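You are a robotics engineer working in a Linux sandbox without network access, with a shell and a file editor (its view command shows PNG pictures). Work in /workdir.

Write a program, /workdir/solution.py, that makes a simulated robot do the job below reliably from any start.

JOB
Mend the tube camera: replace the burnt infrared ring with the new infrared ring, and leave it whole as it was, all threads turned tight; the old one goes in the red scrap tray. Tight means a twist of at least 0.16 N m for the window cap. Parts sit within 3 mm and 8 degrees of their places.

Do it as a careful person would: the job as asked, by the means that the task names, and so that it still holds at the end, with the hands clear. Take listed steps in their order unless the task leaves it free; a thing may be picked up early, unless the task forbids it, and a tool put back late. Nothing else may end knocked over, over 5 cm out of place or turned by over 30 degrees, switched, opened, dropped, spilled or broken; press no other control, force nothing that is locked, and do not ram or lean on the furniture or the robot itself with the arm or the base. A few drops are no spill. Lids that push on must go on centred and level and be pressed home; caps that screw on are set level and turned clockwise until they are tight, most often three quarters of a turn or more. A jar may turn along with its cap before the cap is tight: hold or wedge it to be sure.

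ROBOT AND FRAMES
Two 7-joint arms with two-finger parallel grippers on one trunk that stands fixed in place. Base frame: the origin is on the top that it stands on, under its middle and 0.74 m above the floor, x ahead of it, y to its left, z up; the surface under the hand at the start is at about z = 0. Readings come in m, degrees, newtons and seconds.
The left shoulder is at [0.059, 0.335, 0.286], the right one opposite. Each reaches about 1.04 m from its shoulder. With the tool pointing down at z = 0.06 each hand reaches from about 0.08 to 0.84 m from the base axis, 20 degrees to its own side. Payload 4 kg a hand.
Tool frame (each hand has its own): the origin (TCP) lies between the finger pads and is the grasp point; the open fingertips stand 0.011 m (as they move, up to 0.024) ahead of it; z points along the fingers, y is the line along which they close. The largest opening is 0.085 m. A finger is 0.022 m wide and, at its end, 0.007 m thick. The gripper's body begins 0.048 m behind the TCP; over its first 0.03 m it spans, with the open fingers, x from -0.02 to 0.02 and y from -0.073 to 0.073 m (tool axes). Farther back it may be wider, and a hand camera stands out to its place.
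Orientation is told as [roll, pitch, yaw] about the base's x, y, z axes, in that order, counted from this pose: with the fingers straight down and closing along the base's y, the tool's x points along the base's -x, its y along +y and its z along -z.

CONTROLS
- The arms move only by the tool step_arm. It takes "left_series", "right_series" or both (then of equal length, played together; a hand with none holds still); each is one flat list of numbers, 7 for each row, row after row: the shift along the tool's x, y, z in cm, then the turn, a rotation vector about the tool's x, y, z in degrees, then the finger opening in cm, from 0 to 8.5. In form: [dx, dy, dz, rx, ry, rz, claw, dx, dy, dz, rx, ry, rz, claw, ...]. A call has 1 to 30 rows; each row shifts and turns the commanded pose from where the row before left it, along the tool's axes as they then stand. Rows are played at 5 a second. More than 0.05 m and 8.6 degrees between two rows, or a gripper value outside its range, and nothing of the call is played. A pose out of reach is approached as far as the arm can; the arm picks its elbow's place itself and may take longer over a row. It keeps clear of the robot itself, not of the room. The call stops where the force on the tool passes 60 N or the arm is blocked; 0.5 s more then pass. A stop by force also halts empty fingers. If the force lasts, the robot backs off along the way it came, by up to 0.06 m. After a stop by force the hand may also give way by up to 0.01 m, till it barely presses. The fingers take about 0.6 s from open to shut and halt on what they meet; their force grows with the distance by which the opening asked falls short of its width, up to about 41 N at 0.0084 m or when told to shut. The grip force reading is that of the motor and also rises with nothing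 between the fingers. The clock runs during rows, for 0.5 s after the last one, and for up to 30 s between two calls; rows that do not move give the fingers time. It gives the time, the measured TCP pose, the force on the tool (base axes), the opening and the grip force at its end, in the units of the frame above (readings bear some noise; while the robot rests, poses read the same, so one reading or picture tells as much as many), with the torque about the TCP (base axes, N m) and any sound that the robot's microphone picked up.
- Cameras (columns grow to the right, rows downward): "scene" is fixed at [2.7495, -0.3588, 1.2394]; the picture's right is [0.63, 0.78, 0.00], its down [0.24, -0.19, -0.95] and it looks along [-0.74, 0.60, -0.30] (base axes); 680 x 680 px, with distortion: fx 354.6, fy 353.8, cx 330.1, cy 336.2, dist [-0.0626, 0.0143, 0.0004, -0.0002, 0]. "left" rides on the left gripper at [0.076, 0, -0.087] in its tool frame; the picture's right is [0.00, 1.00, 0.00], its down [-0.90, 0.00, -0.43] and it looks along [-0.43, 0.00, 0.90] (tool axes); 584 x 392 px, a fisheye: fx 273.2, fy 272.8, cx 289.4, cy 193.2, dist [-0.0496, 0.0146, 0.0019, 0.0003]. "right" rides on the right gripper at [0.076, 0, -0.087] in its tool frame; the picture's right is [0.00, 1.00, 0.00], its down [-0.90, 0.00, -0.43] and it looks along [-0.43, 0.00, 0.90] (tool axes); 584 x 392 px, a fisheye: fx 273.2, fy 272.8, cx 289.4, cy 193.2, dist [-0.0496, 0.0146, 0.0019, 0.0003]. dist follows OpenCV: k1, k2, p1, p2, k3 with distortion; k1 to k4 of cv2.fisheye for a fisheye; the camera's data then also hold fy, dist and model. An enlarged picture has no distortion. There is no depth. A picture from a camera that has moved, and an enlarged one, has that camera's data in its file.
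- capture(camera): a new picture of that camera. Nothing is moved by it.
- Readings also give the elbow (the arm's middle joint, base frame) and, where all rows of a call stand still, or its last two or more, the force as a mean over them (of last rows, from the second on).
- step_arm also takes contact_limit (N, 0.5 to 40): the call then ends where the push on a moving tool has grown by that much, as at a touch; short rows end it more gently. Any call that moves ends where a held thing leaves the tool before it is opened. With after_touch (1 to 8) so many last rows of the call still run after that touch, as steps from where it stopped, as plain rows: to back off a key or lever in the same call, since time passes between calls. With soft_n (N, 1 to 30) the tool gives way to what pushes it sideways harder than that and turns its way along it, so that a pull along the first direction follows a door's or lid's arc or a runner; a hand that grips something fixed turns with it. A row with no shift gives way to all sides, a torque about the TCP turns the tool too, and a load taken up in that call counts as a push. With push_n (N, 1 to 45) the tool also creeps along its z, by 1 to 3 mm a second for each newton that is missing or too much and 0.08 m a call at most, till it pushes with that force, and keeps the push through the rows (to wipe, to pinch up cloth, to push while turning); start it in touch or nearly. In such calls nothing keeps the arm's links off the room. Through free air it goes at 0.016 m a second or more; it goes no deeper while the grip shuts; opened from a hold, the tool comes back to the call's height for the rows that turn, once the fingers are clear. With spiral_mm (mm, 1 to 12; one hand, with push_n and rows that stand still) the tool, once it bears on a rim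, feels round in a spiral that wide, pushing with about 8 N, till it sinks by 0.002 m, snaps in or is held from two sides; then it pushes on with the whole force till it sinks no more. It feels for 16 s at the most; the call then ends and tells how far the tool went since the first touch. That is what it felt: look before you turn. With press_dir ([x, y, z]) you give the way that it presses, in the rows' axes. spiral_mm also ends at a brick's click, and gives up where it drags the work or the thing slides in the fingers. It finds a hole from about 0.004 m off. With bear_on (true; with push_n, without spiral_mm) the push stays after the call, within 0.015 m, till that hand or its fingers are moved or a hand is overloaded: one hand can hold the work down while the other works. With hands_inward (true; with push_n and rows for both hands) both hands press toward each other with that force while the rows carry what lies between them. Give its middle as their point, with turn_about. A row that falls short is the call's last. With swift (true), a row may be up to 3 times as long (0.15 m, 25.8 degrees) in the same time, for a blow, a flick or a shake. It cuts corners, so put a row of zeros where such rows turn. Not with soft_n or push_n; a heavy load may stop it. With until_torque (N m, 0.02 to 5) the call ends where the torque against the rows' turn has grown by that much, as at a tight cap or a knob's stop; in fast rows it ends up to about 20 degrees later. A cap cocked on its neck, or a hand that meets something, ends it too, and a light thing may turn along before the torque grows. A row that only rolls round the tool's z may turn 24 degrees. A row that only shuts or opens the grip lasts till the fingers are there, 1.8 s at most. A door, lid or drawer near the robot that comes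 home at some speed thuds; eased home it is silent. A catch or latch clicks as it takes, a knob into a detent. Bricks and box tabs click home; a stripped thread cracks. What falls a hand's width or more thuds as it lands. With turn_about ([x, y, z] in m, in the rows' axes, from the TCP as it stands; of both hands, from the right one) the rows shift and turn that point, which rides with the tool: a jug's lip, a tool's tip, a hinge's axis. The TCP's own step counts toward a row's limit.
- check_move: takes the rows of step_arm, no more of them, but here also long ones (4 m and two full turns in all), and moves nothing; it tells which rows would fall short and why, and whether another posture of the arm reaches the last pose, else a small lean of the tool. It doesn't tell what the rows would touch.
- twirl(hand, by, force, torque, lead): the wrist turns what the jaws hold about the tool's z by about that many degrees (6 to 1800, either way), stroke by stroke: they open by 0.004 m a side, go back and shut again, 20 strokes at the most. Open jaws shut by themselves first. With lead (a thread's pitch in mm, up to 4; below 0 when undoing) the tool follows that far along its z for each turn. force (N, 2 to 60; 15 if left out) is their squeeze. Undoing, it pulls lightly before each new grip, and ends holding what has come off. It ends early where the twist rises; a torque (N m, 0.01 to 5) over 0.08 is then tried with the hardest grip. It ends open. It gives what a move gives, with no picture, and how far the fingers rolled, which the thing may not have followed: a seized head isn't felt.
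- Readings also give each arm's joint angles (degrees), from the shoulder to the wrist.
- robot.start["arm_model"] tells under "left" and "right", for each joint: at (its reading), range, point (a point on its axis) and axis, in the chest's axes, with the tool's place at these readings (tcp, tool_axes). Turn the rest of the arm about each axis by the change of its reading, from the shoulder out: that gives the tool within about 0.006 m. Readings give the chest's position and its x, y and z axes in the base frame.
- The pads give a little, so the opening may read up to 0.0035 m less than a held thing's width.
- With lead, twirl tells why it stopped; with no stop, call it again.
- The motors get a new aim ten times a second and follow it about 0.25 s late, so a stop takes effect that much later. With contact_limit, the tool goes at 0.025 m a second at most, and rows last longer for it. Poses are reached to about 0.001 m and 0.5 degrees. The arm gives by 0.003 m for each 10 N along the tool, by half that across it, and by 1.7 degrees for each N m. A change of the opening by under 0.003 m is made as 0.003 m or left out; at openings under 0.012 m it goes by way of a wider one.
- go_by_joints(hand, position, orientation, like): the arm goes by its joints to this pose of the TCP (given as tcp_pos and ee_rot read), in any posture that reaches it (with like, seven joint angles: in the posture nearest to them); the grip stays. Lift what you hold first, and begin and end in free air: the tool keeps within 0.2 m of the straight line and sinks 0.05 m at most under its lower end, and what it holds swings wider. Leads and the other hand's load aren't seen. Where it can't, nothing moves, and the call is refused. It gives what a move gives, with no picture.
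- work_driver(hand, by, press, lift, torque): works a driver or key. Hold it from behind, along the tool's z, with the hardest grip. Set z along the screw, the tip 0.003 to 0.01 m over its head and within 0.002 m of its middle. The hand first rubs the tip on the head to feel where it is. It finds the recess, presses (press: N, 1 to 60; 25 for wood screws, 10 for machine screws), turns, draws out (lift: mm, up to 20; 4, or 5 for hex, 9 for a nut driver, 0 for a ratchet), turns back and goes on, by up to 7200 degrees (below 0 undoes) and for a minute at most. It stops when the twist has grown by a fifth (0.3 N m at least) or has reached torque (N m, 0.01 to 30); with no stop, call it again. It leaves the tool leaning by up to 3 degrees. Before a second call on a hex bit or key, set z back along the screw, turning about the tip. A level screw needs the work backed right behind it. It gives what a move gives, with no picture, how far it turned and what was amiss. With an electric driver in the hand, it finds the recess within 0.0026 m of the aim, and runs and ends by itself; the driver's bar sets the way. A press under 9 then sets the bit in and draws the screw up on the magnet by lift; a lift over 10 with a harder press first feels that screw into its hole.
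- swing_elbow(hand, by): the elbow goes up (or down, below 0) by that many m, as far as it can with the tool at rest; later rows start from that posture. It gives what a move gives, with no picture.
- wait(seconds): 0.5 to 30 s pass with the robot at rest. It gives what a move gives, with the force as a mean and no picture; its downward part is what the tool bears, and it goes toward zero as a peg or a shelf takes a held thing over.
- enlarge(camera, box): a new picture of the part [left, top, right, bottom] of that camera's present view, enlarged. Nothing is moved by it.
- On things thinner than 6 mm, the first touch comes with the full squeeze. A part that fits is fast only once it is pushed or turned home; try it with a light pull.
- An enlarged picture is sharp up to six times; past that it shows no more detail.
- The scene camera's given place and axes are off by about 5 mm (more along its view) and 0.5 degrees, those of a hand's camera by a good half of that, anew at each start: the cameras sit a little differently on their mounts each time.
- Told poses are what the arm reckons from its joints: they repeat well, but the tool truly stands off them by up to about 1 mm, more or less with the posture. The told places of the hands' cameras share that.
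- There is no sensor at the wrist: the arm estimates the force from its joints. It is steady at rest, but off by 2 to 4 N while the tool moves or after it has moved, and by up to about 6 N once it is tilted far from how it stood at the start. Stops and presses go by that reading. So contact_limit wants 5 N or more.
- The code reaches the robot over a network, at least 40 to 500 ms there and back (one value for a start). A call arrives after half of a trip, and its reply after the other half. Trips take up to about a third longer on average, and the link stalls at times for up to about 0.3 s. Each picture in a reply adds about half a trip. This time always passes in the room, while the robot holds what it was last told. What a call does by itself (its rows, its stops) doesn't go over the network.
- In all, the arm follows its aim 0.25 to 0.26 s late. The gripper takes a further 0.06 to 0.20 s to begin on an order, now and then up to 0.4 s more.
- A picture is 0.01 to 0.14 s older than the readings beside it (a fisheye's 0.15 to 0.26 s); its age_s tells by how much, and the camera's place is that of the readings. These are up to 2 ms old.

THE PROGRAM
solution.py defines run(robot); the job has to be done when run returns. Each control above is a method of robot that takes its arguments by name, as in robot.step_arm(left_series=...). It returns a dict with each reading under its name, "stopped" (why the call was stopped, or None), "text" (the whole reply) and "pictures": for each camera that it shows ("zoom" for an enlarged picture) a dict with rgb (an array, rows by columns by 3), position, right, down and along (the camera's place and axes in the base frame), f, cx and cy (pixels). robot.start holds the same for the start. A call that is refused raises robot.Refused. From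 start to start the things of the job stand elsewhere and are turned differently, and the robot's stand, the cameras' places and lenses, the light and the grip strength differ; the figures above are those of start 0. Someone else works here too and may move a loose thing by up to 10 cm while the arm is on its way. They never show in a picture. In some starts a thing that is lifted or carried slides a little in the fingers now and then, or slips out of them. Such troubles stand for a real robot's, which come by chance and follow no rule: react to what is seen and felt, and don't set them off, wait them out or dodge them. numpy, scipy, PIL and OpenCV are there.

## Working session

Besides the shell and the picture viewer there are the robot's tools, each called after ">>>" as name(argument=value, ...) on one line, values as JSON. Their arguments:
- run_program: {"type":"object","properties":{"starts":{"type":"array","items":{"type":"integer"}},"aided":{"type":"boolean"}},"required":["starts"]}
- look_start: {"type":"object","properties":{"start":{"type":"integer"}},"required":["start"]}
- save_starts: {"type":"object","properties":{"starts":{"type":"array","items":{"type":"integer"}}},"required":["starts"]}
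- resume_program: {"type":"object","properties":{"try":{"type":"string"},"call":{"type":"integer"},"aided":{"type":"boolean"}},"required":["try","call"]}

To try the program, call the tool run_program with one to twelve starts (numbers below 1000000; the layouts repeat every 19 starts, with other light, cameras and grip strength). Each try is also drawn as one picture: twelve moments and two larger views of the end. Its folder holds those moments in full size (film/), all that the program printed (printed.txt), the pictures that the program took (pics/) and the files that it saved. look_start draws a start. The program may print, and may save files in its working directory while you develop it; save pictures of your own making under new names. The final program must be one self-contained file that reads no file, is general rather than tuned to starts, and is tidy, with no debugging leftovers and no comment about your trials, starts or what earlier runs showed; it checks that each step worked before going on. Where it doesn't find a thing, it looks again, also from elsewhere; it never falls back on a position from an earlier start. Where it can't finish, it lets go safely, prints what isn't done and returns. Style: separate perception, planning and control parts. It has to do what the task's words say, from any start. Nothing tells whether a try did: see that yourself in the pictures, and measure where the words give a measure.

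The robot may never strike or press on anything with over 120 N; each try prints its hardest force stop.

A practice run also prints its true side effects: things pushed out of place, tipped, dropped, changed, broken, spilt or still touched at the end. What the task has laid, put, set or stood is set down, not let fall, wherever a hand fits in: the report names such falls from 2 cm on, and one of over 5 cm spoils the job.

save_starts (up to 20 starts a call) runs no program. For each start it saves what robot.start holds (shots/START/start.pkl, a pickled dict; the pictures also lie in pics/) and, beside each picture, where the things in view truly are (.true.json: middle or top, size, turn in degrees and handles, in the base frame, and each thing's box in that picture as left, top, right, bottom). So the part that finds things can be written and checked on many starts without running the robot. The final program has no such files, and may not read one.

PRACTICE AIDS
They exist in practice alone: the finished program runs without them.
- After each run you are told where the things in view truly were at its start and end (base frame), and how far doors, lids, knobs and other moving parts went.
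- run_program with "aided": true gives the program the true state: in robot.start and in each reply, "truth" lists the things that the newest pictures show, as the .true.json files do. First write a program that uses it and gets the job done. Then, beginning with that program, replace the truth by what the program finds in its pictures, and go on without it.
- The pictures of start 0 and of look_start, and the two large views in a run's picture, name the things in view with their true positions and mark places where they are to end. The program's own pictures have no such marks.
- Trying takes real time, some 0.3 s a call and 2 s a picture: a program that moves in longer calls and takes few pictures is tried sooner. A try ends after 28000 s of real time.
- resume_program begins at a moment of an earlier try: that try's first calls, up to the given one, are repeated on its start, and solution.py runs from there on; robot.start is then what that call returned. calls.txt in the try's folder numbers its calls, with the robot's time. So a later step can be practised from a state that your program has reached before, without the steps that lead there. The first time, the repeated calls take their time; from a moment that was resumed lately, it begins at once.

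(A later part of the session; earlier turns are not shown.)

```bash
cd /workdir && cat src/c_plan.py src/d_ctrl.py
```

```text
# =============================================================================
# Planning
# =============================================================================

FULL_OPENING = 85 * MM
WORK_YAW = 90.0             # at the tube camera: the hand's camera looks past the holding hand
YAWS = np.arange(-30.0, 291.0, 10.0)
WRIST_HEIGHT = 0.31         # over the TCP, with the fingers down
WRIST_REACH = 0.725         # from the shoulder
PARKING_REACH = 0.675
PULL_REACHES = (0.635, 0.59, 0.55)      # from the shoulder: the nearer, the harder the arm can pull
SPOTS = np.array([(x, y, BOARD_TOP) for x in TABLE_XS[130::6] for y in TABLE_YS[::6]])
VIEWPOINTS = (((0.47, 0.05, 0.30), 0.0), ((0.58, 0.08, 0.28), 180.0), ((0.55, 0.27, 0.28), 180.0),
              ((0.52, 0.20, 0.26), 270.0), ((0.50, -0.06, 0.26), 180.0), ((0.46, 0.0, 0.26), 90.0))


def fingertip_reach(opening):
    """How far the fingertips stand ahead of the TCP; they swing forward as they shut."""
    swing = np.sqrt(57.1 ** 2 - (37.6 - (FULL_OPENING - opening) / MM / 2) ** 2) - 43
    return (11 + 0.922 * swing) * MM


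def hang(part):
    """How far a held part's foot is under the TCP."""
    return part.bite + fingertip_reach(2 * part.radius)


def wide_opening(part):
    return min(2 * part.radius + 16 * MM, FULL_OPENING)


def downward(yaw):
    """The tool's axes with the fingers straight down."""
    return np.column_stack([-heading(yaw), heading(yaw + 90), -UP])


def sideways():
    """The tool's axes for holding the body: fingers along the base's y and a little down, camera on top."""
    fingers = np.array([0.0, np.cos(np.radians(8)), -np.sin(np.radians(8))])
    closing = np.array([1.0, 0.0, 0.0])
    return np.column_stack([np.cross(closing, fingers), closing, fingers])


def hand_discs(opening):
    """A downward hand as upright cylinders: rows of tool x, tool y, radius, lower end over the TCP."""
    finger = [(opening / 2 + 0.005, 0.0125, -fingertip_reach(opening)), (opening / 2 + 0.016, 0.019, -0.005),
              (0.052, 0.022, 0.03)]
    return np.array([(0.0, sign * y, radius, low) for sign in (-1, 1) for y, radius, low in finger]
                    + [(0.0, 0.0, 0.03, 0.048), (0.0, 0.0, 0.048, 0.075), (0.085, 0.0, 0.028, 0.065),
                       (0.06, 0.0, 0.05, 0.12), (-0.05, 0.0, 0.025, 0.09)])


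def clearance(tcp, yaw, opening, obstacles):
    """The least level gap between a downward hand and obstacles: rows of x, y, radius, top."""
    discs = hand_discs(opening)
    places = tcp + discs[:, :2] @ downward(yaw)[:, :2].T
    gaps = gap(places[:, None], obstacles[None]) - discs[:, 2:3] - obstacles[:, 2]
    return np.min(gaps, where=obstacles[:, 3] + 4 * MM > tcp[2] + discs[:, 3:4], initial=1.0)


def spare_room(places, radius, obstacles):
    """For each place: the least level gap between a circle round it and the obstacles."""
    obstacles = np.array(obstacles)
    return (gap(places[:, None], obstacles[None]) - obstacles[:, 2] - radius).min(axis=1)


def on_map(cells, places):
    """What a map of the bench holds at these places."""
    i, j = np.rint((places[:, :2] - (TABLE_XS[0], TABLE_YS[0])) / MM).astype(int).T
    return cells[np.clip(i, 0, len(TABLE_XS) - 1), np.clip(j, 0, len(TABLE_YS) - 1)]


def gap_to_way(points, start, end):
    """Level distance of points from the straight way between two places."""
    way = (end - start)[:2]
    share = np.clip((points[:, :2] - start[:2]) @ way / max(way @ way, 1e-9), 0, 1)
    return gap(points, start[:2] + share[:, None] * way)


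class Scene:
    """What is known of the bench, and the choices that follow from it."""

    def __init__(self, shoulder):
        self.shoulder = shoulder
        self.tube = None                    # the middle of its foot
        self.tube_held = False
        self.built_in = [OLD_RING, DIFFUSER, COLLAR, CAP, SHADE]
        self.loose = {}                     # part: the middle of its foot
        self.tray = None
        self.bare = np.zeros((len(TABLE_XS), len(TABLE_YS)), bool)

    def seat(self, part):
        return self.tube + part.seat * UP

    def tube_top(self):
        return self.tube[2] + max(part.seat + part.height for part in [LENS, *self.built_in])

    def tube_obstacles(self):
        """The tube camera and the hand that holds it."""
        if self.tube is None:
            return []
        x, y, z = self.tube
        rows = [(x, y, TUBE.radius, z + 0.01), (x, y, SHADE.radius, self.tube_top())]
        if self.tube_held:
            rows += [(x + aside, y - back, radius, z + top) for aside, back, radius, top in (
                (-0.035, 0.0, 0.02, 0.065), (0.035, 0.0, 0.02, 0.065), (-0.05, 0.04, 0.028, 0.075),
                (0.05, 0.04, 0.028, 0.075), (0.0, 0.105, 0.035, 0.16), (0.0, 0.11, 0.06, 0.11),
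                (0.0, 0.19, 0.06, 0.15), (0.0, 0.28, 0.07, 0.18))]
        return rows

    def part_obstacles(self, but=None):
        return [(*foot[:2], part.radius, foot[2] + part.height) for part, foot in self.loose.items() if part is not but]

    def tray_obstacles(self):
        if self.tray is None:
            return []
        shares = np.linspace(-0.5, 0.5, 9)
        rim = [(a, b) for a in shares for b in shares if 0.5 in (abs(a), abs(b))]
        sides = heading(self.tray.turn + np.array([90, 0])) * np.array(TRAY_SIZE)[:, None]
        return [(x, y, 2 * MM, z) for x, y, z in self.tray.middle + np.array(rim) @ sides]

    def obstacles(self, but=None):
        """Everything that a hand has to keep clear of, with the leaflet at the near end of the bench."""
        leaflet = [(TABLE_XS[0], y, 0.03, 0.1) for y in np.arange(-0.36, 0.37, 0.04)]
        return np.array(self.tube_obstacles() + self.part_obstacles(but) + self.tray_obstacles() + leaflet)

    def in_reach(self, tcp):
        return np.linalg.norm(tcp + WRIST_HEIGHT * UP - self.shoulder, axis=-1) <= WRIST_REACH

    def nearest_in_reach(self, tcp):
        inward = at_height(self.shoulder - tcp, 0.0) / gap(self.shoulder, tcp)
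        return next(point for point in tcp + np.arange(0, 0.5, 0.005)[:, None] * inward if self.in_reach(point))

    def safe_height(self, start, end):
        """The height over which fingers and load pass clear of everything between two places."""
        obstacles = np.array(self.tube_obstacles()).reshape(-1, 4)
        near = gap_to_way(obstacles, start, end) < obstacles[:, 2] + 0.06
        loose_top = BOARD_TOP + (TUBE.height if self.tube is None else SHADE.height)
        return np.max(obstacles[near, 3], initial=loose_top) + 12 * MM

    def best_yaw(self, part, foot, preferred, bumps=()):
        """The yaw nearest to the preferred one at which the open hand has room round a part."""
        obstacles = np.vstack([self.obstacles(but=part), *bumps])
        tcp = foot + hang(part) * UP
        return max(YAWS, key=lambda yaw: min(clearance(tcp, yaw, wide_opening(part), obstacles), 15 * MM)
                   - 3 * MM * abs(yaw - preferred) / 180)

    def pulling_axes(self):
        """The tool's axes for pulling at the shade: leaning back spares the shoulder of a stretched arm."""
        x, y, _ = self.tube - self.shoulder
        lean = Rotation.from_euler("y", np.interp(np.hypot(x, y), (0.52, 0.62), (0.0, 30.0)), degrees=True)
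        return downward(np.degrees(np.arctan2(y, x)) + 180) @ lean.as_matrix()

    def mark(self, spot, radius, bare):
        x, y = np.meshgrid(TABLE_XS, TABLE_YS, indexing="ij")
        self.bare[np.hypot(x - spot[0], y - spot[1]) < radius] = bare

    def parking_spot(self, part):
        """The nearest place on bare, even ground that leaves room for the hand, away from the holding arm."""
        room = cv2.distanceTransform(np.pad(self.bare, 1).astype(np.uint8), cv2.DIST_L2, 5)[1:-1, 1:-1] * MM
        spots = SPOTS[(on_map(room, SPOTS) > part.radius + 8 * MM) & (gap(SPOTS, self.shoulder) < PARKING_REACH)]
        if len(spots) == 0:
            raise Trouble(f"there is no free place for the {part.name}")
        things, rim = self.part_obstacles(but=part) + self.tube_obstacles(), self.tray_obstacles()
        wanted = [0.055 if max(top, part.height) > 0.04 else 0.035 for *_, top in things] + [0.035] * len(rim)
        spare = np.minimum(spare_room(spots, part.radius + np.array(wanted), things + rim),
                           spots[:, 1] - self.tube[1] + 0.03)
        return spots[np.argmax(20 * np.minimum(spare, 0) - gap(spots, self.tube))]

    def tube_spot(self, reach):
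        """A place for the tube camera, as near to that reach as a short and clear way over even ground leads."""
        self.mark(self.tube, TUBE.radius + 12 * MM, True)
        evenness = cv2.blur(self.bare.astype(np.float32), (76, 76))
        spots = SPOTS[gap(SPOTS, self.tube) < 0.18]
        low = self.part_obstacles() + self.tray_obstacles()
        clear = spare_room(spots, 0.08, self.part_obstacles() + [(*self.tray.middle[:2], 0.04, 0.0)]) > 0
        for share in (0.25, 0.5, 0.75, 1.0):
            way = self.tube + share * (spots - self.tube)
            clear &= on_map(evenness, way) > 0.8
            for back, radius in ((0.0, TUBE.radius + 8 * MM), (0.06, 0.07), (0.12, 0.06), (0.2, 0.06)):
                clear &= spare_room(way - back * heading(90), radius, low) > 0
        spots = np.vstack([spots[clear], self.tube])
        return spots[np.argmin(8 * np.maximum(gap(spots, self.shoulder), reach) + gap(spots, self.tube))]

    def in_tray(self, point):
        inside = np.abs(heading(self.tray.turn + np.array([90, 0])) @ (point - self.tray.middle))
        return bool(np.all(inside < np.array(TRAY_SIZE) / 2 - OLD_RING.radius / 2))


# =============================================================================
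# Control
# =============================================================================

TOUCH_FORCE = 6.0           # N
GIVE = 0.7 * MM             # of a stretched arm, up or down, for each newton


class Hand:
    """An arm with its gripper. Rows are steps from the pose last told, so it keeps track of that aim."""

    def __init__(self, robot, side):
        self.robot, self.side, self.reply = robot, side, robot.start
        self.aim, self.axes = self.position, self.measured_axes
        self.opening = min(self.width, FULL_OPENING)
        self.load = None
        self.snaps = 0          # that were heard during its calls

    def reading(self, name):
        return np.array(self.reply[f"{self.side}_{name}"])

    @property
    def position(self):
        return self.reading("tcp_pos")

    @property
    def measured_axes(self):
        return Rotation.from_euler("xyz", self.reading("ee_rot"), degrees=True).as_matrix() @ downward(0.0)

    @property
    def width(self):
        return float(self.reading("grip_width"))

    @property
    def force(self):
        return self.reading("ft_force")

    def call(self, control, **arguments):
        self.reply = getattr(self.robot, control)(**arguments)
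        self.snaps += any("heard" in line and "snap" in line for line in self.reply["text"].splitlines())
        return self.reply["stopped"]

    def call_camera(self, control, **arguments):
        return getattr(self.robot, control)(camera=self.side, **arguments)["pictures"]

    def track(self):
        """Draw the aim toward the readings of an unloaded arm: a little, or all the way if it is clearly off."""
        if np.linalg.norm(self.force) > TOUCH_FORCE:
            return
        shift = self.position - self.aim
        turn = Rotation.from_matrix(self.measured_axes @ self.axes.T).as_rotvec(degrees=True)
        self.aim = self.aim + shift * (1.0 if np.linalg.norm(shift) > 2.5 * MM else 0.25)
        turn = turn * (1.0 if np.linalg.norm(turn) > 1.5 else 0.25)
        self.axes = Rotation.from_rotvec(turn, degrees=True).as_matrix() @ self.axes

    def play(self, rows, **options):
        series = [float(value) for row in rows for value in (*row, self.opening * 100)]
        return self.call("step_arm", **{f"{self.side}_series": series}, **options)

    def move(self, position, axes=None, step=0.04, **options):
        """Go straight to a pose. Returns why the move was stopped, or None."""
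        shift = position - self.aim
        turn = Rotation.from_matrix(self.axes.T @ (self.axes if axes is None else axes)).as_rotvec(degrees=True)
        count = int(np.ceil(max(np.linalg.norm(shift) / step, np.linalg.norm(turn) / 8, 1)))
        stopped = None
        for first in range(0, count, 30):
            rows = []
            for _ in range(min(30, count - first)):
                rows.append([*(self.axes.T @ shift / count * 100), *(turn / count)])
                self.aim = self.aim + shift / count
                self.axes = self.axes @ Rotation.from_rotvec(turn / count, degrees=True).as_matrix()
            stopped = self.play(rows, **options)
            if stopped:
                self.aim = self.aim + shift * ((self.position - self.aim) @ shift) / max(shift @ shift, 1e-12)
                break
        self.track()
        if self.load and not self.holds():
            part, self.load = self.load, None
            raise Slipped(f"the {part.name} slipped out of the fingers")
        return stopped

    def glide(self, position, axes=None, step=0.04):
        """A move through free air."""
        stopped = self.move(position, axes, step)
        if stopped or np.linalg.norm(self.position - position) > 8 * MM:
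            raise Trouble(f"the {self.side} hand fell short of its goal ({stopped})")

    def feel(self, position, step=3 * MM):
        """Go slowly toward a position, up to a touch. Returns whether it touched."""
        return self.move(position, step=step, contact_limit=TOUCH_FORCE) is not None

    def grip(self, opening):
        self.opening = opening
        self.play([[0] * 6] * 3)

    def holds(self):
        return self.reading("grasp_force") > 1.0 and self.width > 0.015

    def release(self, opening):
        self.load = None
        self.grip(opening)


class Worker(Hand):
    """The left hand, which works from above."""

    def __init__(self, robot):
        super().__init__(robot, "left")

    @property
    def yaw(self):
        """Counted on through whole turns, by the last joint."""
        rough = 145 - self.reading("joint angles")[6]
        return rough + wrap(np.degrees(np.arctan2(-self.axes[1, 0], -self.axes[0, 0])) - rough)

    @property
    def droop(self):
        """How far the fingers, or what they hold, reach under the TCP."""
        return hang(self.load) + 5 * MM if self.load else fingertip_reach(self.opening)

    def go(self, position, yaw):
        start, start_yaw = self.aim, self.yaw
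        legs = int(abs(yaw - start_yaw) // 170) + 1
        for share in np.arange(1, legs + 1) / legs:
            self.glide(start + share * (position - start), downward(start_yaw + share * (yaw - start_yaw)))

    def push(self, force):
        """Press down with that force, then ease off."""
        self.play([[0] * 6] * 20, push_n=force)
        for _ in range(8):
            if self.force[2] < 3:
                break
            self.move(self.aim + 0.7 * GIVE * self.force[2] * UP, step=3 * MM)
        self.aim = at_height(self.aim, self.position[2])

    def twirl(self, by, **options):
        """Turn the held cap along its thread. Returns why that ended, or None if it is to go on."""
        stopped = self.call("twirl", hand=self.side, by=by, lead=float(np.sign(by) * THREAD_PITCH / MM), **options)
        self.track()
        self.opening = min(self.width, FULL_OPENING)
        return stopped


class Holder(Hand):
    """The right hand, which holds the tube camera's body from the side."""

    STANDBY = np.array([0.44, -0.36, 0.28])

    def __init__(self, robot):
        super().__init__(robot, "right")

    def stand_by(self):
        self.glide(self.STANDBY, downward(-90.0))

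    def place_for(self, tube, back=0.0, up=0.0):
        return tube + np.array([0.0, -4 * MM - back, BODY_GRIP_HEIGHT + up])

    def withdraw(self):
        """Open, and go back and up, clear of the body."""
        self.release(FULL_OPENING)
        self.move(self.aim + np.array([0.0, -0.08, 5 * MM]), step=0.015)
        self.move(self.aim + np.array([0.0, -0.06, 0.09]))
```

```bash
cd /workdir && cat src/e_job.py; cat dev/patch.py dev/ed.py
```

```text
# =============================================================================
# The job
# =============================================================================

TRIES = 5
LOOK_HEIGHT = 45 * MM       # of the TCP over a part that is looked at
CAP_TORQUE = 0.28           # N m


class Job:
    def __init__(self, robot):
        self.worker, self.holder = Worker(robot), Holder(robot)
        self.eye = Eye(self.worker)
        shoulder = np.add(robot.start["chest position"], robot.start["arm_model"]["left"]["point"][1])
        self.scene = Scene(shoulder)
        self.tube_home = None       # where the tube camera stood, if it had to be brought nearer
        self.lamp_angle = 0.0       # of the lamps in the tube camera
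        self.yaws = {}              # at which loose parts were set down

    def steps(self):
        return [("find the tube camera, the new ring and the tray", self.survey),
                ("take hold of the tube camera", self.hold_tube),
                ("bring the tube camera within reach", lambda: self.bring_within(PULL_REACHES[0])),
                ("measure the tube camera", self.calibrate),
                ("take off the sun shade", lambda: self.remove(SHADE)),
                ("unscrew the window cap", lambda: self.remove(CAP)),
                ("take off the lens collar", lambda: self.remove(COLLAR)),
                ("take off the lamp diffuser", lambda: self.remove(DIFFUSER)),
                ("lay the burnt ring in the scrap tray", self.scrap_old_ring),
                ("fit the new ring", lambda: self.install(NEW_RING)),
                ("fit the lamp diffuser", lambda: self.install(DIFFUSER)),
                ("fit the lens collar", lambda: self.install(COLLAR)),
                ("screw the window cap tight", lambda: self.install(CAP)),
                ("press on the sun shade", lambda: self.install(SHADE)),
                ("leave the tube camera in its place", self.leave_tube)]

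    # ---- getting about and finding things -----------------------------------

    def fly(self, position, yaw, opening=None):
        """Take the working hand to a pose, over whatever stands near the way. Returns whether it got there."""
        worker = self.worker
        height = max(self.scene.safe_height(worker.aim, position) + worker.droop, position[2])
        if worker.aim[2] < height - 5 * MM:
            worker.glide(at_height(worker.aim, height))
        worker.opening = worker.opening if opening is None else opening
        worker.go(at_height(position, height), yaw)
        return height < position[2] + MM or not worker.feel(position, step=5 * MM)

    def views(self):
        """Wide pictures of the bench, from one viewpoint after another."""
        for position, yaw in VIEWPOINTS:
            self.fly(self.scene.nearest_in_reach(np.array(position)), yaw, None if self.worker.load else FULL_OPENING)
            yield self.eye.wide()

    def spot_part(self, view, part, z):
        """Where a wide picture shows a part, as confirmed by an enlarged one; or None."""
        for _, foot in likely_places(view, part, z):
            fix = self.eye.measure(part, foot, 10 * MM, 8 * MM)
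            if fix and abs(fix.foot[2] - z) < 20 * MM:
                return fix.foot
        return None

    def spot_tube(self, view):
        shade = self.spot_part(view, SHADE, BOARD_TOP + SHADE.seat)
        return None if shade is None else at_height(shade, BOARD_TOP)

    def survey(self):
        scene = self.scene
        self.holder.stand_by()
        ring = None
        for count, view in enumerate(self.views(), 1):
            scene.bare |= bare_ground(view)
            scene.tray = find_tray(view, 0.3) or scene.tray
            scene.tube = self.spot_tube(view) if scene.tube is None else scene.tube
            ring = self.spot_part(view, NEW_RING, BOARD_TOP) if ring is None else ring
            if count >= 2 and scene.tray and scene.tube is not None and ring is not None:
                scene.loose[NEW_RING] = ring
                return
        raise Trouble("not all of them are in sight")

    def search(self, part):
        """Find a loose part that is not where it was thought to be."""
        for view in self.views():
            foot = self.spot_part(view, part, BOARD_TOP / 2)
            if foot is not None:
                self.scene.loose[part] = foot
                return
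        raise Trouble(f"the {part.name} is nowhere to be seen")

    # ---- the tube camera's body ---------------------------------------------

    def tube_has_moved(self):
        """Look at the tube camera again and note its place."""
        scene, before = self.scene, self.scene.tube
        fix = self.eye.measure(SHADE, scene.seat(SHADE), 12 * MM, 8 * MM)
        if fix:
            scene.tube = at_height(fix.foot, before[2])
        else:
            scene.tube = next((tube for tube in map(self.spot_tube, self.views()) if tube is not None), None)
        if scene.tube is None:
            raise Trouble("the tube camera is nowhere to be seen")
        return fix is None or gap(scene.tube, before) > 8 * MM

    def watch_tube(self):
        self.fly(self.scene.nearest_in_reach(self.scene.tube + np.array([-0.03, 0.04, 0.24])), 180.0)

    def grip_body(self):
        """One approach of the holding hand, watched from above. Returns whether it holds the body."""
        scene, holder = self.scene, self.holder
        self.watch_tube()
        self.tube_has_moved()
        holder.glide(holder.place_for(scene.tube, 0.16, 0.11), sideways())
        if self.tube_has_moved():
            return False
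        for back, up in ((0.075, 5 * MM), (0.0, 0.0)):
            if holder.feel(holder.place_for(scene.tube, back, up), step=5 * MM) or self.tube_has_moved():
                holder.withdraw()
                return False
        holder.grip(0.0)
        if abs(holder.width - BODY_WIDTH) > 4 * MM:
            holder.withdraw()
            return False
        scene.tube_held = True
        return True

    def hold_tube(self):
        if not any(self.grip_body() for _ in range(TRIES)):
            raise Trouble("the right hand did not get hold of its body")

    def skim_tube(self, spot):
        """Carry the tube camera low over the bench, stand it down, and let it settle in a new grip."""
        scene, holder = self.scene, self.holder
        low = np.array(scene.part_obstacles() + scene.tray_obstacles())
        near = gap_to_way(low, scene.tube, spot) < low[:, 2] + TUBE.radius + 5 * MM
        lift = np.max(low[near, 3], initial=BOARD_TOP) + 8 * MM - scene.tube[2]
        start, holder.load = holder.position, TUBE
        holder.move(start + lift * UP, step=4 * MM)
        holder.move(start + at_height(spot - scene.tube, lift), step=0.012, contact_limit=2 * TOUCH_FORCE)
        holder.feel(at_height(holder.aim, BODY_GRIP_HEIGHT - 5 * MM))
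        scene.tube = at_height(scene.tube + holder.position - start, BOARD_TOP)
        holder.release(BODY_WIDTH + 12 * MM)
        holder.move(holder.place_for(scene.tube))
        holder.grip(0.0)

    def carry_tube(self, spot):
        scene = self.scene
        for _ in range(TRIES):
            self.watch_tube()
            try:
                self.skim_tube(spot)
                self.watch_tube()
                moved = self.tube_has_moved()
            except Slipped:
                moved = True
            if moved or not self.holder.holds():
                self.holder.withdraw()
                scene.tube_held = False
                self.hold_tube()
            if gap(scene.tube, spot) < 12 * MM:
                return
        raise Trouble("the tube camera could not be carried")

    def bring_within(self, reach):
        """Bring the tube camera that near to the working arm's shoulder. Returns whether it had to be moved."""
        scene = self.scene
        spot = scene.tube if gap(scene.tube, scene.shoulder) <= reach else scene.tube_spot(reach - 15 * MM)
        if gap(spot, scene.tube) < 15 * MM:
            return False
        self.tube_home = scene.tube if self.tube_home is None else self.tube_home
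        self.carry_tube(spot)
        return True

    def calibrate(self):
        """Find the true axis and height of the tube camera, and with them the error of the camera's mount.

        That error cancels between looks from opposite sides; the height is felt with the fingertips.
        """
        scene = self.scene
        self.holder.move(self.holder.aim - 1.5 * MM * UP)
        feet = []
        for yaw in (WORK_YAW + 180, WORK_YAW):
            self.fly(scene.seat(SHADE) + (SHADE.height + LOOK_HEIGHT) * UP, yaw, FULL_OPENING)
            fix = self.eye.measure(SHADE, scene.seat(SHADE), 12 * MM, 8 * MM)
            if fix is None:
                raise Trouble("the sun shade's rim does not show")
            feet.append(fix.foot)
        scene.tube = np.mean(feet, axis=0) - SHADE.seat * UP
        foot = at_height(scene.tube, self.feel_top(SHADE) - SHADE.height)
        self.eye.mount_error += downward(WORK_YAW).T @ (foot - at_height(feet[1], np.mean(feet, axis=0)[2]))
        scene.tube = foot - SHADE.seat * UP

    def feel_top(self, part):
        """The height at which the fingertips touch the top of a part on the tube camera."""
        worker = self.worker
        opening = max(2 * part.radius - 10 * MM, 16 * MM)
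        top = self.scene.seat(part) + (part.height + fingertip_reach(opening)) * UP
        self.fly(at_height(top, max(worker.aim[2], top[2] + 12 * MM)), worker.yaw, opening)
        if not worker.feel(top - 10 * MM * UP):
            raise Trouble(f"the fingertips did not meet the {part.name}")
        return worker.position[2] - fingertip_reach(opening)

    def find_axis(self):
        """Note where the tube camera's axis now is, by its topmost round mark."""
        scene = self.scene
        mark = next((part for part in (SHADE, CAP) if part in scene.built_in), LENS)
        fix = self.eye.measure(mark, scene.seat(mark), 8 * MM, 0.0)
        if fix:
            scene.tube = at_height(fix.foot, scene.tube[2])
        return fix is not None

    def leave_tube(self):
        if self.tube_home is not None:
            self.carry_tube(self.tube_home)
        self.fly(self.scene.nearest_in_reach(self.scene.tube + np.array([-0.08, 0.15, 0.27])), WORK_YAW, FULL_OPENING)
        self.holder.withdraw()
        self.scene.tube_held = False

    # ---- taking and setting down parts --------------------------------------

    def grasp(self, part, foot, on_ground=False):
        """Come down round a part and shut the fingers. Returns whether they hold it."""
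        worker = self.worker
        worker.glide(at_height(foot, worker.aim[2]))
        if on_ground and part.bite < 5 * MM:
            tips = foot + fingertip_reach(worker.opening) * UP
            if not worker.feel(tips - 5 * MM * UP) or worker.position[2] > tips[2] + 4 * MM:
                return False
            worker.move(foot + (worker.position[2] - tips[2] + hang(part)) * UP)
        elif worker.feel(foot + hang(part) * UP):
            return False
        worker.grip(2 * part.radius - part.squeeze)
        if worker.holds() and abs(worker.width - 2 * part.radius + MM) < 3 * MM:
            worker.load = part
            return True
        worker.release(wide_opening(part))
        return False

    def pick_up(self, part):
        """Take a loose part, wherever it now is."""
        scene, worker = self.scene, self.worker
        bumps = []
        for _ in range(2 * TRIES):
            if part not in scene.loose:
                self.search(part)
            place = scene.loose[part]
            yaw = scene.best_yaw(part, place, self.yaws.get(part, WORK_YAW), bumps)
            self.fly(place + (part.height + LOOK_HEIGHT) * UP, yaw, wide_opening(part))
            fix = self.eye.measure(part, place, 12 * MM, 6 * MM)
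            if fix is None:
                del scene.loose[part]
                continue
            scene.loose[part] = fix.foot
            if gap(fix.foot, place) > 8 * MM:
                continue
            if self.grasp(part, fix.foot, on_ground=True):
                del scene.loose[part]
                worker.glide(worker.aim + 15 * MM * UP, step=8 * MM)
                return
            bumps += [(*(place + sign * worker.opening / 2 * heading(yaw + 90))[:2], 5 * MM, place[2] + 0.02)
                      for sign in (-1, 1)]
        raise Trouble(f"the {part.name} could not be picked up")

    def set_down(self, part, spot, yaw, levels):
        """Lower the held part till it stands, and let go if that is at one of the levels. Returns whether it did."""
        worker = self.worker
        if not self.fly(at_height(spot, max(levels) + hang(part) + 25 * MM), yaw):
            return False
        held = self.eye.measure(part, worker.position - hang(part) * UP, 8 * MM, 6 * MM, likely_level=True)
        offset = held.foot - worker.position if held else -hang(part) * UP
        touched = worker.feel(at_height(worker.aim, min(levels) - offset[2] - 6 * MM))
        foot = worker.position + offset
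        if not touched or foot[2] > max(levels) + 5 * MM:
            return False
        worker.release(wide_opening(part) - 4 * MM)
        worker.glide(at_height(worker.aim, foot[2] + part.height + LOOK_HEIGHT), step=0.02)
        self.scene.loose[part], self.yaws[part] = foot, yaw
        return True

    def park(self, part):
        scene = self.scene
        for _ in range(TRIES):
            spot = scene.parking_spot(part)
            if self.set_down(part, spot, scene.best_yaw(part, spot, WORK_YAW), (0.0, BOARD_TOP)):
                return
            scene.mark(spot, 0.04, False)
        raise Trouble(f"the {part.name} could not be set down")

    # ---- taking the tube camera apart ---------------------------------------

    def inspect(self, part):
        """Look at the tube camera from close above. Returns the part's place on it, or None."""
        scene = self.scene
        top = max(scene.tube_top(), scene.seat(part)[2] + part.height)
        self.fly(at_height(scene.tube, top + LOOK_HEIGHT), WORK_YAW, wide_opening(part))
        return self.eye.measure(part, scene.seat(part), 8 * MM, 6 * MM)

    def pull_shade(self):
        """Pull at the shade while the other hand bears down on the body. Returns whether it came loose."""
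        scene, worker, holder = self.scene, self.worker, self.holder
        self.inspect(SHADE)
        self.find_axis()
        worker.glide(worker.aim, scene.pulling_axes())
        if not self.grasp(SHADE, scene.seat(SHADE)):
            return False
        start, rest, idle, loose = worker.position, holder.aim, worker.force[2], False
        try:
            for _ in range(7):
                stopped = worker.move(worker.aim + 4 * MM * UP, step=2 * MM)
                pull = idle - worker.force[2]
                loose = pull < 8 and worker.position[2] > start[2] + 7 * MM
                if loose or stopped:
                    break
                holder.move(rest - GIVE * max(pull - 3, 0.0) * UP, step=4 * MM)
            if loose:
                worker.feel(at_height(worker.aim, start[2] + 3 * MM))
            else:
                worker.move(at_height(worker.aim, worker.position[2]), step=4 * MM)
        finally:
            holder.move(rest, step=4 * MM)
        worker.release(wide_opening(SHADE))
        return loose

    def loosen_shade(self):
        """Get the shade out of its catch and leave it loose on the tube camera."""
        for reach in PULL_REACHES:
            if self.bring_within(reach):
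                self.calibrate()
            if self.pull_shade():
                return
        raise Trouble("it does not come out of its catch")

    def unscrew_cap(self):
        worker = self.worker
        for _ in range(TRIES):
            if "come off" in (worker.twirl(-1080, force=30) or ""):
                worker.grip(2 * CAP.radius - CAP.squeeze)
                return
        worker.release(wide_opening(CAP))
        raise Trouble("the window cap does not come off its thread")

    def take_off(self, part):
        """Take the topmost part off the tube camera."""
        scene, worker = self.scene, self.worker
        for _ in range(TRIES):
            if part is SHADE:
                self.loosen_shade()
            fix = self.inspect(part)
            if fix is None or not self.find_axis():
                continue
            if part is OLD_RING:
                self.lamp_angle = fix.lamp_angle
            if not self.grasp(part, scene.seat(part)):
                continue
            if part is CAP:
                self.unscrew_cap()
            start = worker.aim
            scene.built_in.remove(part)
            if not worker.move(at_height(start, scene.tube_top() + hang(part) + 10 * MM), step=5 * MM,
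                               contact_limit=2 * TOUCH_FORCE):
                return
            scene.built_in.append(part)
            worker.feel(start)
            worker.release(wide_opening(part))
        raise Trouble(f"the {part.name} could not be taken off")

    def find_slipped(self, part):
        """A part that slipped has fallen back on the tube camera, or lies somewhere on the bench."""
        scene = self.scene
        if part not in scene.built_in:
            scene.built_in.append(part)
        if self.inspect(part) is None:
            scene.built_in.remove(part)
            self.search(part)

    def remove(self, part):
        for _ in range(TRIES):
            try:
                self.take_off(part)
                self.park(part)
            except Slipped:
                self.find_slipped(part)
            if part in self.scene.loose:
                return
        raise Trouble(f"the {part.name} keeps slipping")

    def look_at_tray(self):
        """Note where the tray is, as seen from straight above."""
        scene = self.scene
        for _ in range(TRIES):
            before = scene.tray.middle
            self.fly(scene.nearest_in_reach(at_height(before + 0.04 * heading(WORK_YAW), 0.16)), WORK_YAW)
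            tray = find_tray(self.eye.wide(), 0.2)
            scene.tray = tray or next(filter(None, (find_tray(view, 0.3) for view in self.views())), scene.tray)
            if tray and gap(tray.middle, before) < 0.025:
                return
        raise Trouble("the scrap tray is nowhere to be seen")

    def lay_in_tray(self):
        scene = self.scene
        for _ in range(TRIES):
            self.look_at_tray()
            spot = at_height(scene.tray.middle, BOARD_TOP + 4 * MM)
            yaw = scene.best_yaw(OLD_RING, spot, WORK_YAW + wrap(scene.tray.turn, 180))
            if self.set_down(OLD_RING, spot, yaw, (4 * MM, spot[2])):
                return
        raise Trouble("the burnt ring could not be laid in the tray")

    def scrap_old_ring(self):
        scene = self.scene
        for _ in range(TRIES):
            try:
                if OLD_RING in scene.built_in:
                    self.take_off(OLD_RING)
                else:
                    self.pick_up(OLD_RING)
                self.lay_in_tray()
                fix = self.eye.measure(OLD_RING, scene.loose[OLD_RING], 12 * MM, 6 * MM, likely_level=True)
                if fix is None:
                    self.search(OLD_RING)
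            except Slipped:
                self.find_slipped(OLD_RING)
            if OLD_RING in scene.loose:
                self.look_at_tray()
                if scene.in_tray(scene.loose[OLD_RING]):
                    return
        raise Trouble("the burnt ring does not lie in the tray")

    # ---- building it up again -----------------------------------------------

    def slide_on(self, part):
        """Line the held part up with the tube camera and lower it till it bears. Returns whether it went in."""
        scene, worker = self.scene, self.worker
        beside = at_height(scene.tube + 0.06 * heading(WORK_YAW), scene.tube_top() + hang(part) + 17 * MM)
        self.fly(beside, WORK_YAW)
        if not self.find_axis():
            return False
        held = self.eye.measure(part, worker.position - hang(part) * UP, 8 * MM, 6 * MM, likely_level=True)
        if held is None:
            return False
        grip = worker.measured_axes.T @ (held.foot - worker.position)
        turn = wrap(self.lamp_angle - held.lamp_angle, 360 / LAMP_COUNT) if part.lamps else 0.0
        upright = Rotation.from_rotvec(np.cross(held.axis, UP)).as_matrix()
        axes = Rotation.from_euler("z", turn, degrees=True).as_matrix() @ upright @ downward(WORK_YAW)
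        over = at_height(scene.tube, scene.tube_top() + 8 * MM) - axes @ grip
        worker.glide(at_height(over, max(over[2], worker.aim[2])), axes)
        seated = scene.seat(part) - axes @ grip
        worker.feel(seated - 2 * MM * UP)
        return worker.position[2] < seated[2] + 3 * MM + (THREAD_LENGTH if part is CAP else 0.0)

    def tighten_cap(self):
        worker = self.worker
        worker.load = None
        for _ in range(TRIES):
            if "torque asked" in (worker.twirl(1500, force=20, torque=CAP_TORQUE) or ""):
                return
        raise Trouble("the window cap does not come tight")

    def press_shade(self, snaps):
        """Press on its rim with the fingertips, harder and harder, till more than so many snaps were heard."""
        self.feel_top(SHADE)
        for force in (25, 35, 45):
            self.worker.push(force)
            if self.worker.snaps > snaps:
                return
        raise Trouble("the sun shade does not snap into its catch")

    def install(self, part):
        scene, worker = self.scene, self.worker
        for _ in range(TRIES):
            try:
                if worker.load is None:
                    self.pick_up(part)
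                snaps = worker.snaps
                if not self.slide_on(part):
                    continue
                if part is CAP:
                    self.tighten_cap()
                worker.release(wide_opening(part))
                scene.built_in.append(part)
                if part is SHADE:
                    self.press_shade(snaps)
            except Slipped:
                self.find_slipped(part)
            if part in scene.built_in:
                fix = self.inspect(part)
                if fix and abs(fix.foot[2] - scene.seat(part)[2]) < 2 * MM:
                    return
                raise Trouble(f"the {part.name} is not on its seat")
        raise Trouble(f"the {part.name} does not go on")

    # ---- giving up ----------------------------------------------------------

    def let_go(self):
        """Set down what the working hand holds, and take both hands away."""
        worker = self.worker
        if worker.load:
            self.park(worker.load)
        worker.release(FULL_OPENING if worker.width > 0.06 else worker.width + 0.016)
        worker.move(at_height(worker.aim, max(worker.aim[2], 0.22)))
        if self.scene.tube_held:
            self.leave_tube()


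def run(robot):
    job = Job(robot)
    steps = job.steps()
    for number, (name, step) in enumerate(steps):
        try:
            step()
        except (Trouble, robot.Refused) as trouble:
            print(f"Could not {name}: {trouble}.")
            print("Not done: " + "; ".join(name for name, _ in steps[number:]) + ".")
            try:
                job.let_go()
            except (Trouble, robot.Refused) as second:
                print(f"The hands could not be cleared: {second}.")
            return
    print("The tube camera is mended and the burnt ring lies in the scrap tray.")


# ---------------- DEV PATCH ----------------
import time as _time
np.set_printoptions(precision=4, suppress=True, linewidth=200)
_LOG=open('log.txt','w',buffering=1); _print=print
def print(*a):
    _print(*a,file=_LOG)
    if a and str(a[0]).startswith(('Could','Not done','The ','REAL')): _print(*a)
_T0=_time.time(); _N=[0]; _TRUTH={}
_call=Hand.call
def _logcall(self, control, **a):
    st=_call(self, control, **a); _N[0]+=1; r=self.reply
    for t in r.get('truth',[]) or []:
        if 'centre' in t: _TRUTH[t['name']]=(t,_N[0])
    if control in('step_arm','twirl'):
        k={x:y for x,y in a.items() if not x.endswith('series') and x!='hand'}
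        n=len(a.get(self.side+'_series',[]))//7
        heard=[l for l in r['text'].split('\n') if 'heard' in l or 'rolled' in l]
        print('   #%d T%.0f t%.0f %s %s n%d %s p%s r%s F%s Tz%.2f w%.1f g%.1f j7 %.0f %s %s'%(_N[0],_time.time()-_T0,r['time'],self.side[0],control[:4],n,k or '',self.position,self.reading('ee_rot'),self.force,self.reading('ft_torque')[2],self.width*1000,self.reading('grasp_force'),self.reading('joint angles')[6],('STOP '+(st[:16] if 'as much as was asked' in st else st[:300])) if st else '',heard or ''))
    return st
Hand.call=_logcall
def _logcam(self, control, **a):
    r=getattr(self.robot, control)(camera=self.side, **a); _N[0]+=1
    for t in r.get('truth',[]) or []:
        if 'centre' in t: _TRUTH[t['name']]=(t,_N[0])
    if control=='capture': print('  #%d capture'%_N[0])
    return r['pictures']
Hand.call_camera=_logcam
_meas=Eye.measure
def _logmeas(self, part, guess, spread, rise, likely_level=False):
    f=_meas(self, part, guess, spread, rise, likely_level)
    name='tube camera' if part is LENS else part.name; s=''
    if name in _TRUTH and _TRUTH[name][1]==_N[0]:
        t=_TRUTH[name][0]; tf=np.array([*t['centre'][:2],t['foot_top_z'][1 if part is LENS else 0]])
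        s=' true %s yaw %s tilt %s'%(tf,t['yaw'],t['tilt'])+(' ERR %s'%np.round((f.foot-tf)*1000,1) if f else '')
    print('  #%d MEAS %s guess %s -> %s%s'%(_N[0],part.name,guess,('%s lean %s sup %.2f lamp %.1f'%(f.foot,np.round(np.degrees(f.axis[:2]),1),f.support,f.lamp_angle)) if f else 'NONE',s))
    if f is None and s and _FALLBACK and gap(tf,guess)<spread and abs(tf[2]-guess[2])<0.008 and t['tilt']<10:
        print('  FALLBACK'); f=Fix(tf,UP,1.0,wrap(t['yaw'],30))
    return f
_FALLBACK=False
Eye.measure=_logmeas
def _wrap(cls,name):
    fn=getattr(cls,name)
    def g(self,*a,**k):
        d=' '.join(x.name if isinstance(x,Part) else str(x) for x in a if not isinstance(x,(View,list)))
        print('>',name,d)
        try: r=fn(self,*a,**k)
        except Trouble as e: print('<',name,'RAISED',type(e).__name__,e); raise
        if r is not None and not isinstance(r,Fix): print('<',name,r)
        return r
    setattr(cls,name,g)
for _n in [n for n in vars(Job) if callable(getattr(Job,n)) and n not in('__init__','steps','fly','views','inspect','find_axis','spot_tube','tube_has_moved')]: _wrap(Job,_n)
for _n in ('parking_spot','tube_spot','best_yaw'): _wrap(Scene,_n)
_cal=Job.calibrate
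def _c(self):
    _cal(self); print('MOUNT',self.eye.mount_error*1000,'tube',self.scene.tube)
Job.calibrate=_c
_run=run
def run(robot):
    t=_time.time(); _run(robot); print('REAL %.0f s, calls %d'%(_time.time()-t,_N[0]))
def sub(path, old, new):
    s=open(path).read(); assert s.count(old)==1, (path, s.count(old), old[:60]); open(path,'w').write(s.replace(old,new))
def between(path, start, end, new):
    s=open(path).read(); assert s.count(start)==1,(start,s.count(start)); a=s.index(start); b=s.index(end,a); open(path,'w').write(s[:a]+new+s[b:])
A,B,C,D,J=['src/%s.py'%n for n in('a_head','b_perc','c_plan','d_ctrl','e_job')]
```

```bash
cd /workdir && cat dev/x1.py; ls runs | tail -30; cat dev/t4.py; cat dev/dataset.py
```

```text
def run(robot):
    w=Worker(robot); h=Holder(robot)
    def show(n): _print(n,w.reply['stopped'],[l for l in w.reply['text'].splitlines() if 'heard' in l or 'rolled' in l or 'strokes' in l],w.position,w.force,w.width,w.reading('joint angles')[6],[ (t['name'],t['foot_top_z'],t['yaw'],t['tilt']) for t in w.reply.get('truth',[]) if 'centre' in t and ('cap' in t['name'] or t['name']=='tube camera')])
    w.twirl(-400,force=30,torque=0.5); show('undo'); w.play([[0]*6]); show('undo')
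    w.grip(0.045); w.move(w.aim+12*MM*UP,step=3*MM,contact_limit=12); show('lift')
010_start3
011_start3
012_start3
013_start3
014_start3
015_start0
015_start1
015_start12
015_start14
015_start17
015_start2
015_start4
015_start5
015_start7
015_start9
016_start0
016_start1
016_start10
016_start12
016_start14
016_start16
016_start17
016_start18
016_start5
016_start6
016_start7
016_start8
017_start16
018_start16
019_start16
exec(open('src/a_head.py').read()+open('src/b_perc.py').read()); exec(open('dev/dataset.py').read())
PARTS={p.name:p for p in (SHADE,CAP,COLLAR,DIFFUSER,OLD_RING,NEW_RING,LENS)}
rows=[]
for c in cases('runs/01[46]_*'):
    part=PARTS[c['name']]
    if c['true'] is None or part is LENS or gap(c['true'],c['guess'])>0.012: continue
    v=view_of(c,View); fix=fit_part(v,part,c['true'] if c['found'] is None else c['found'])
    around=heading(np.linspace(0,360,60,endpoint=False))[None]; top=fix.foot+part.face[1]*UP
    face=np.median(v.colours(top+around*part.face[0])[0],axis=0)+10
    ground=np.percentile(v.colours(top+around*(part.radius+12*MM))[0].mean(axis=1),70)+10
    r,g,b=np.log(face)
    rows.append((part.name,c['run'],c['n'],c['found'] is not None,fix.support,tint_at(v,part,fix.foot),r-g,r-b,g-max(r,b),face.mean(),face.mean()/ground,c['true'][2]))
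for name in PARTS:
    R=[r for r in rows if r[0]==name]
    if not R: continue
    print(name,len(R),'sup %.2f..%.2f r-g %.2f..%.2f r-b %.2f..%.2f gr %.2f..%.2f face %.0f..%.0f rel %.2f..%.2f'%tuple(f([r[k] for r in R]) for k in (4,6,7,8,9,10) for f in (min,max)))
    for r in R:
        if (not r[3] and name!='sun shade' and name!='window cap') or r[5]!=PARTS[name].tint or name.startswith('burnt'): print('    %s #%d found %s sup %.2f %s r-g %.2f r-b %.2f gr %.2f face %.0f rel %.2f z %.3f'%r[1:])
import re,glob,os,sys,numpy as np
sys.path.insert(0,'dev'); from vw import load
def arr(s): return np.array([float(x) for x in s.split()])
def cases(pattern):
    for d in sorted(glob.glob(pattern)):
        f=d+'/log.txt' if os.path.exists(d+'/log.txt') else d+'/printed.txt'
        mount=np.zeros(3)
        calls=[int(l.split()[0]) for l in open(d+'/calls.txt') if l.split()[-1] in('enlarge','capture')]
        files=dict(zip(calls,[x for x in sorted(glob.glob(d+'/pics/*.png'),key=lambda x:int(os.path.basename(x).split('_')[0])) if '/000_' not in x]))
        for l in open(f):
            m=re.match(r'MOUNT \[(.*?)\]',l)
            if m: mount=arr(m.group(1))/1000
            m=re.match(r'\s+#(\d+) MEAS (.*?) guess \[(.*?)\] -> (NONE|\[(.*?)\] lean \[(.*?)\] sup ([\d.]+))(.*? true \[(.*?)\] yaw (\S+) tilt (\S+))?',l)
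            if not m: continue
            p=files.get(int(m.group(1)),'')
            if 'zoom' not in p: continue
            a=re.search(r'ARGS (\S+) (\S+) (\S+)',l)
            yield dict(run=os.path.basename(d),n=int(m.group(1)),name=m.group(2),guess=arr(m.group(3)),found=None if m.group(4)=='NONE' else arr(m.group(5)),
                       sup=float(m.group(7) or 0),true=arr(m.group(9)) if m.group(9) else None,tilt=float(m.group(11) or 0),path=p,mount=mount,
                       args=(float(a.group(1)),float(a.group(2)),a.group(3)=='True') if a else None)
def view_of(c,View):
    import json
    p=load(c['path']); base=json.load(open(os.path.dirname(c['path'])+'/000_left.json'))
    # tool yaw from the zoom's right axis
    r=np.array(p['right']); yaw=np.arctan2(r[1],r[0])-np.pi/2
    A=np.array([[-np.cos(yaw),-np.sin(yaw),0],[-np.sin(yaw),np.cos(yaw),0],[0,0,-1.]]).T
    return View(p,A@c['mount'])
```

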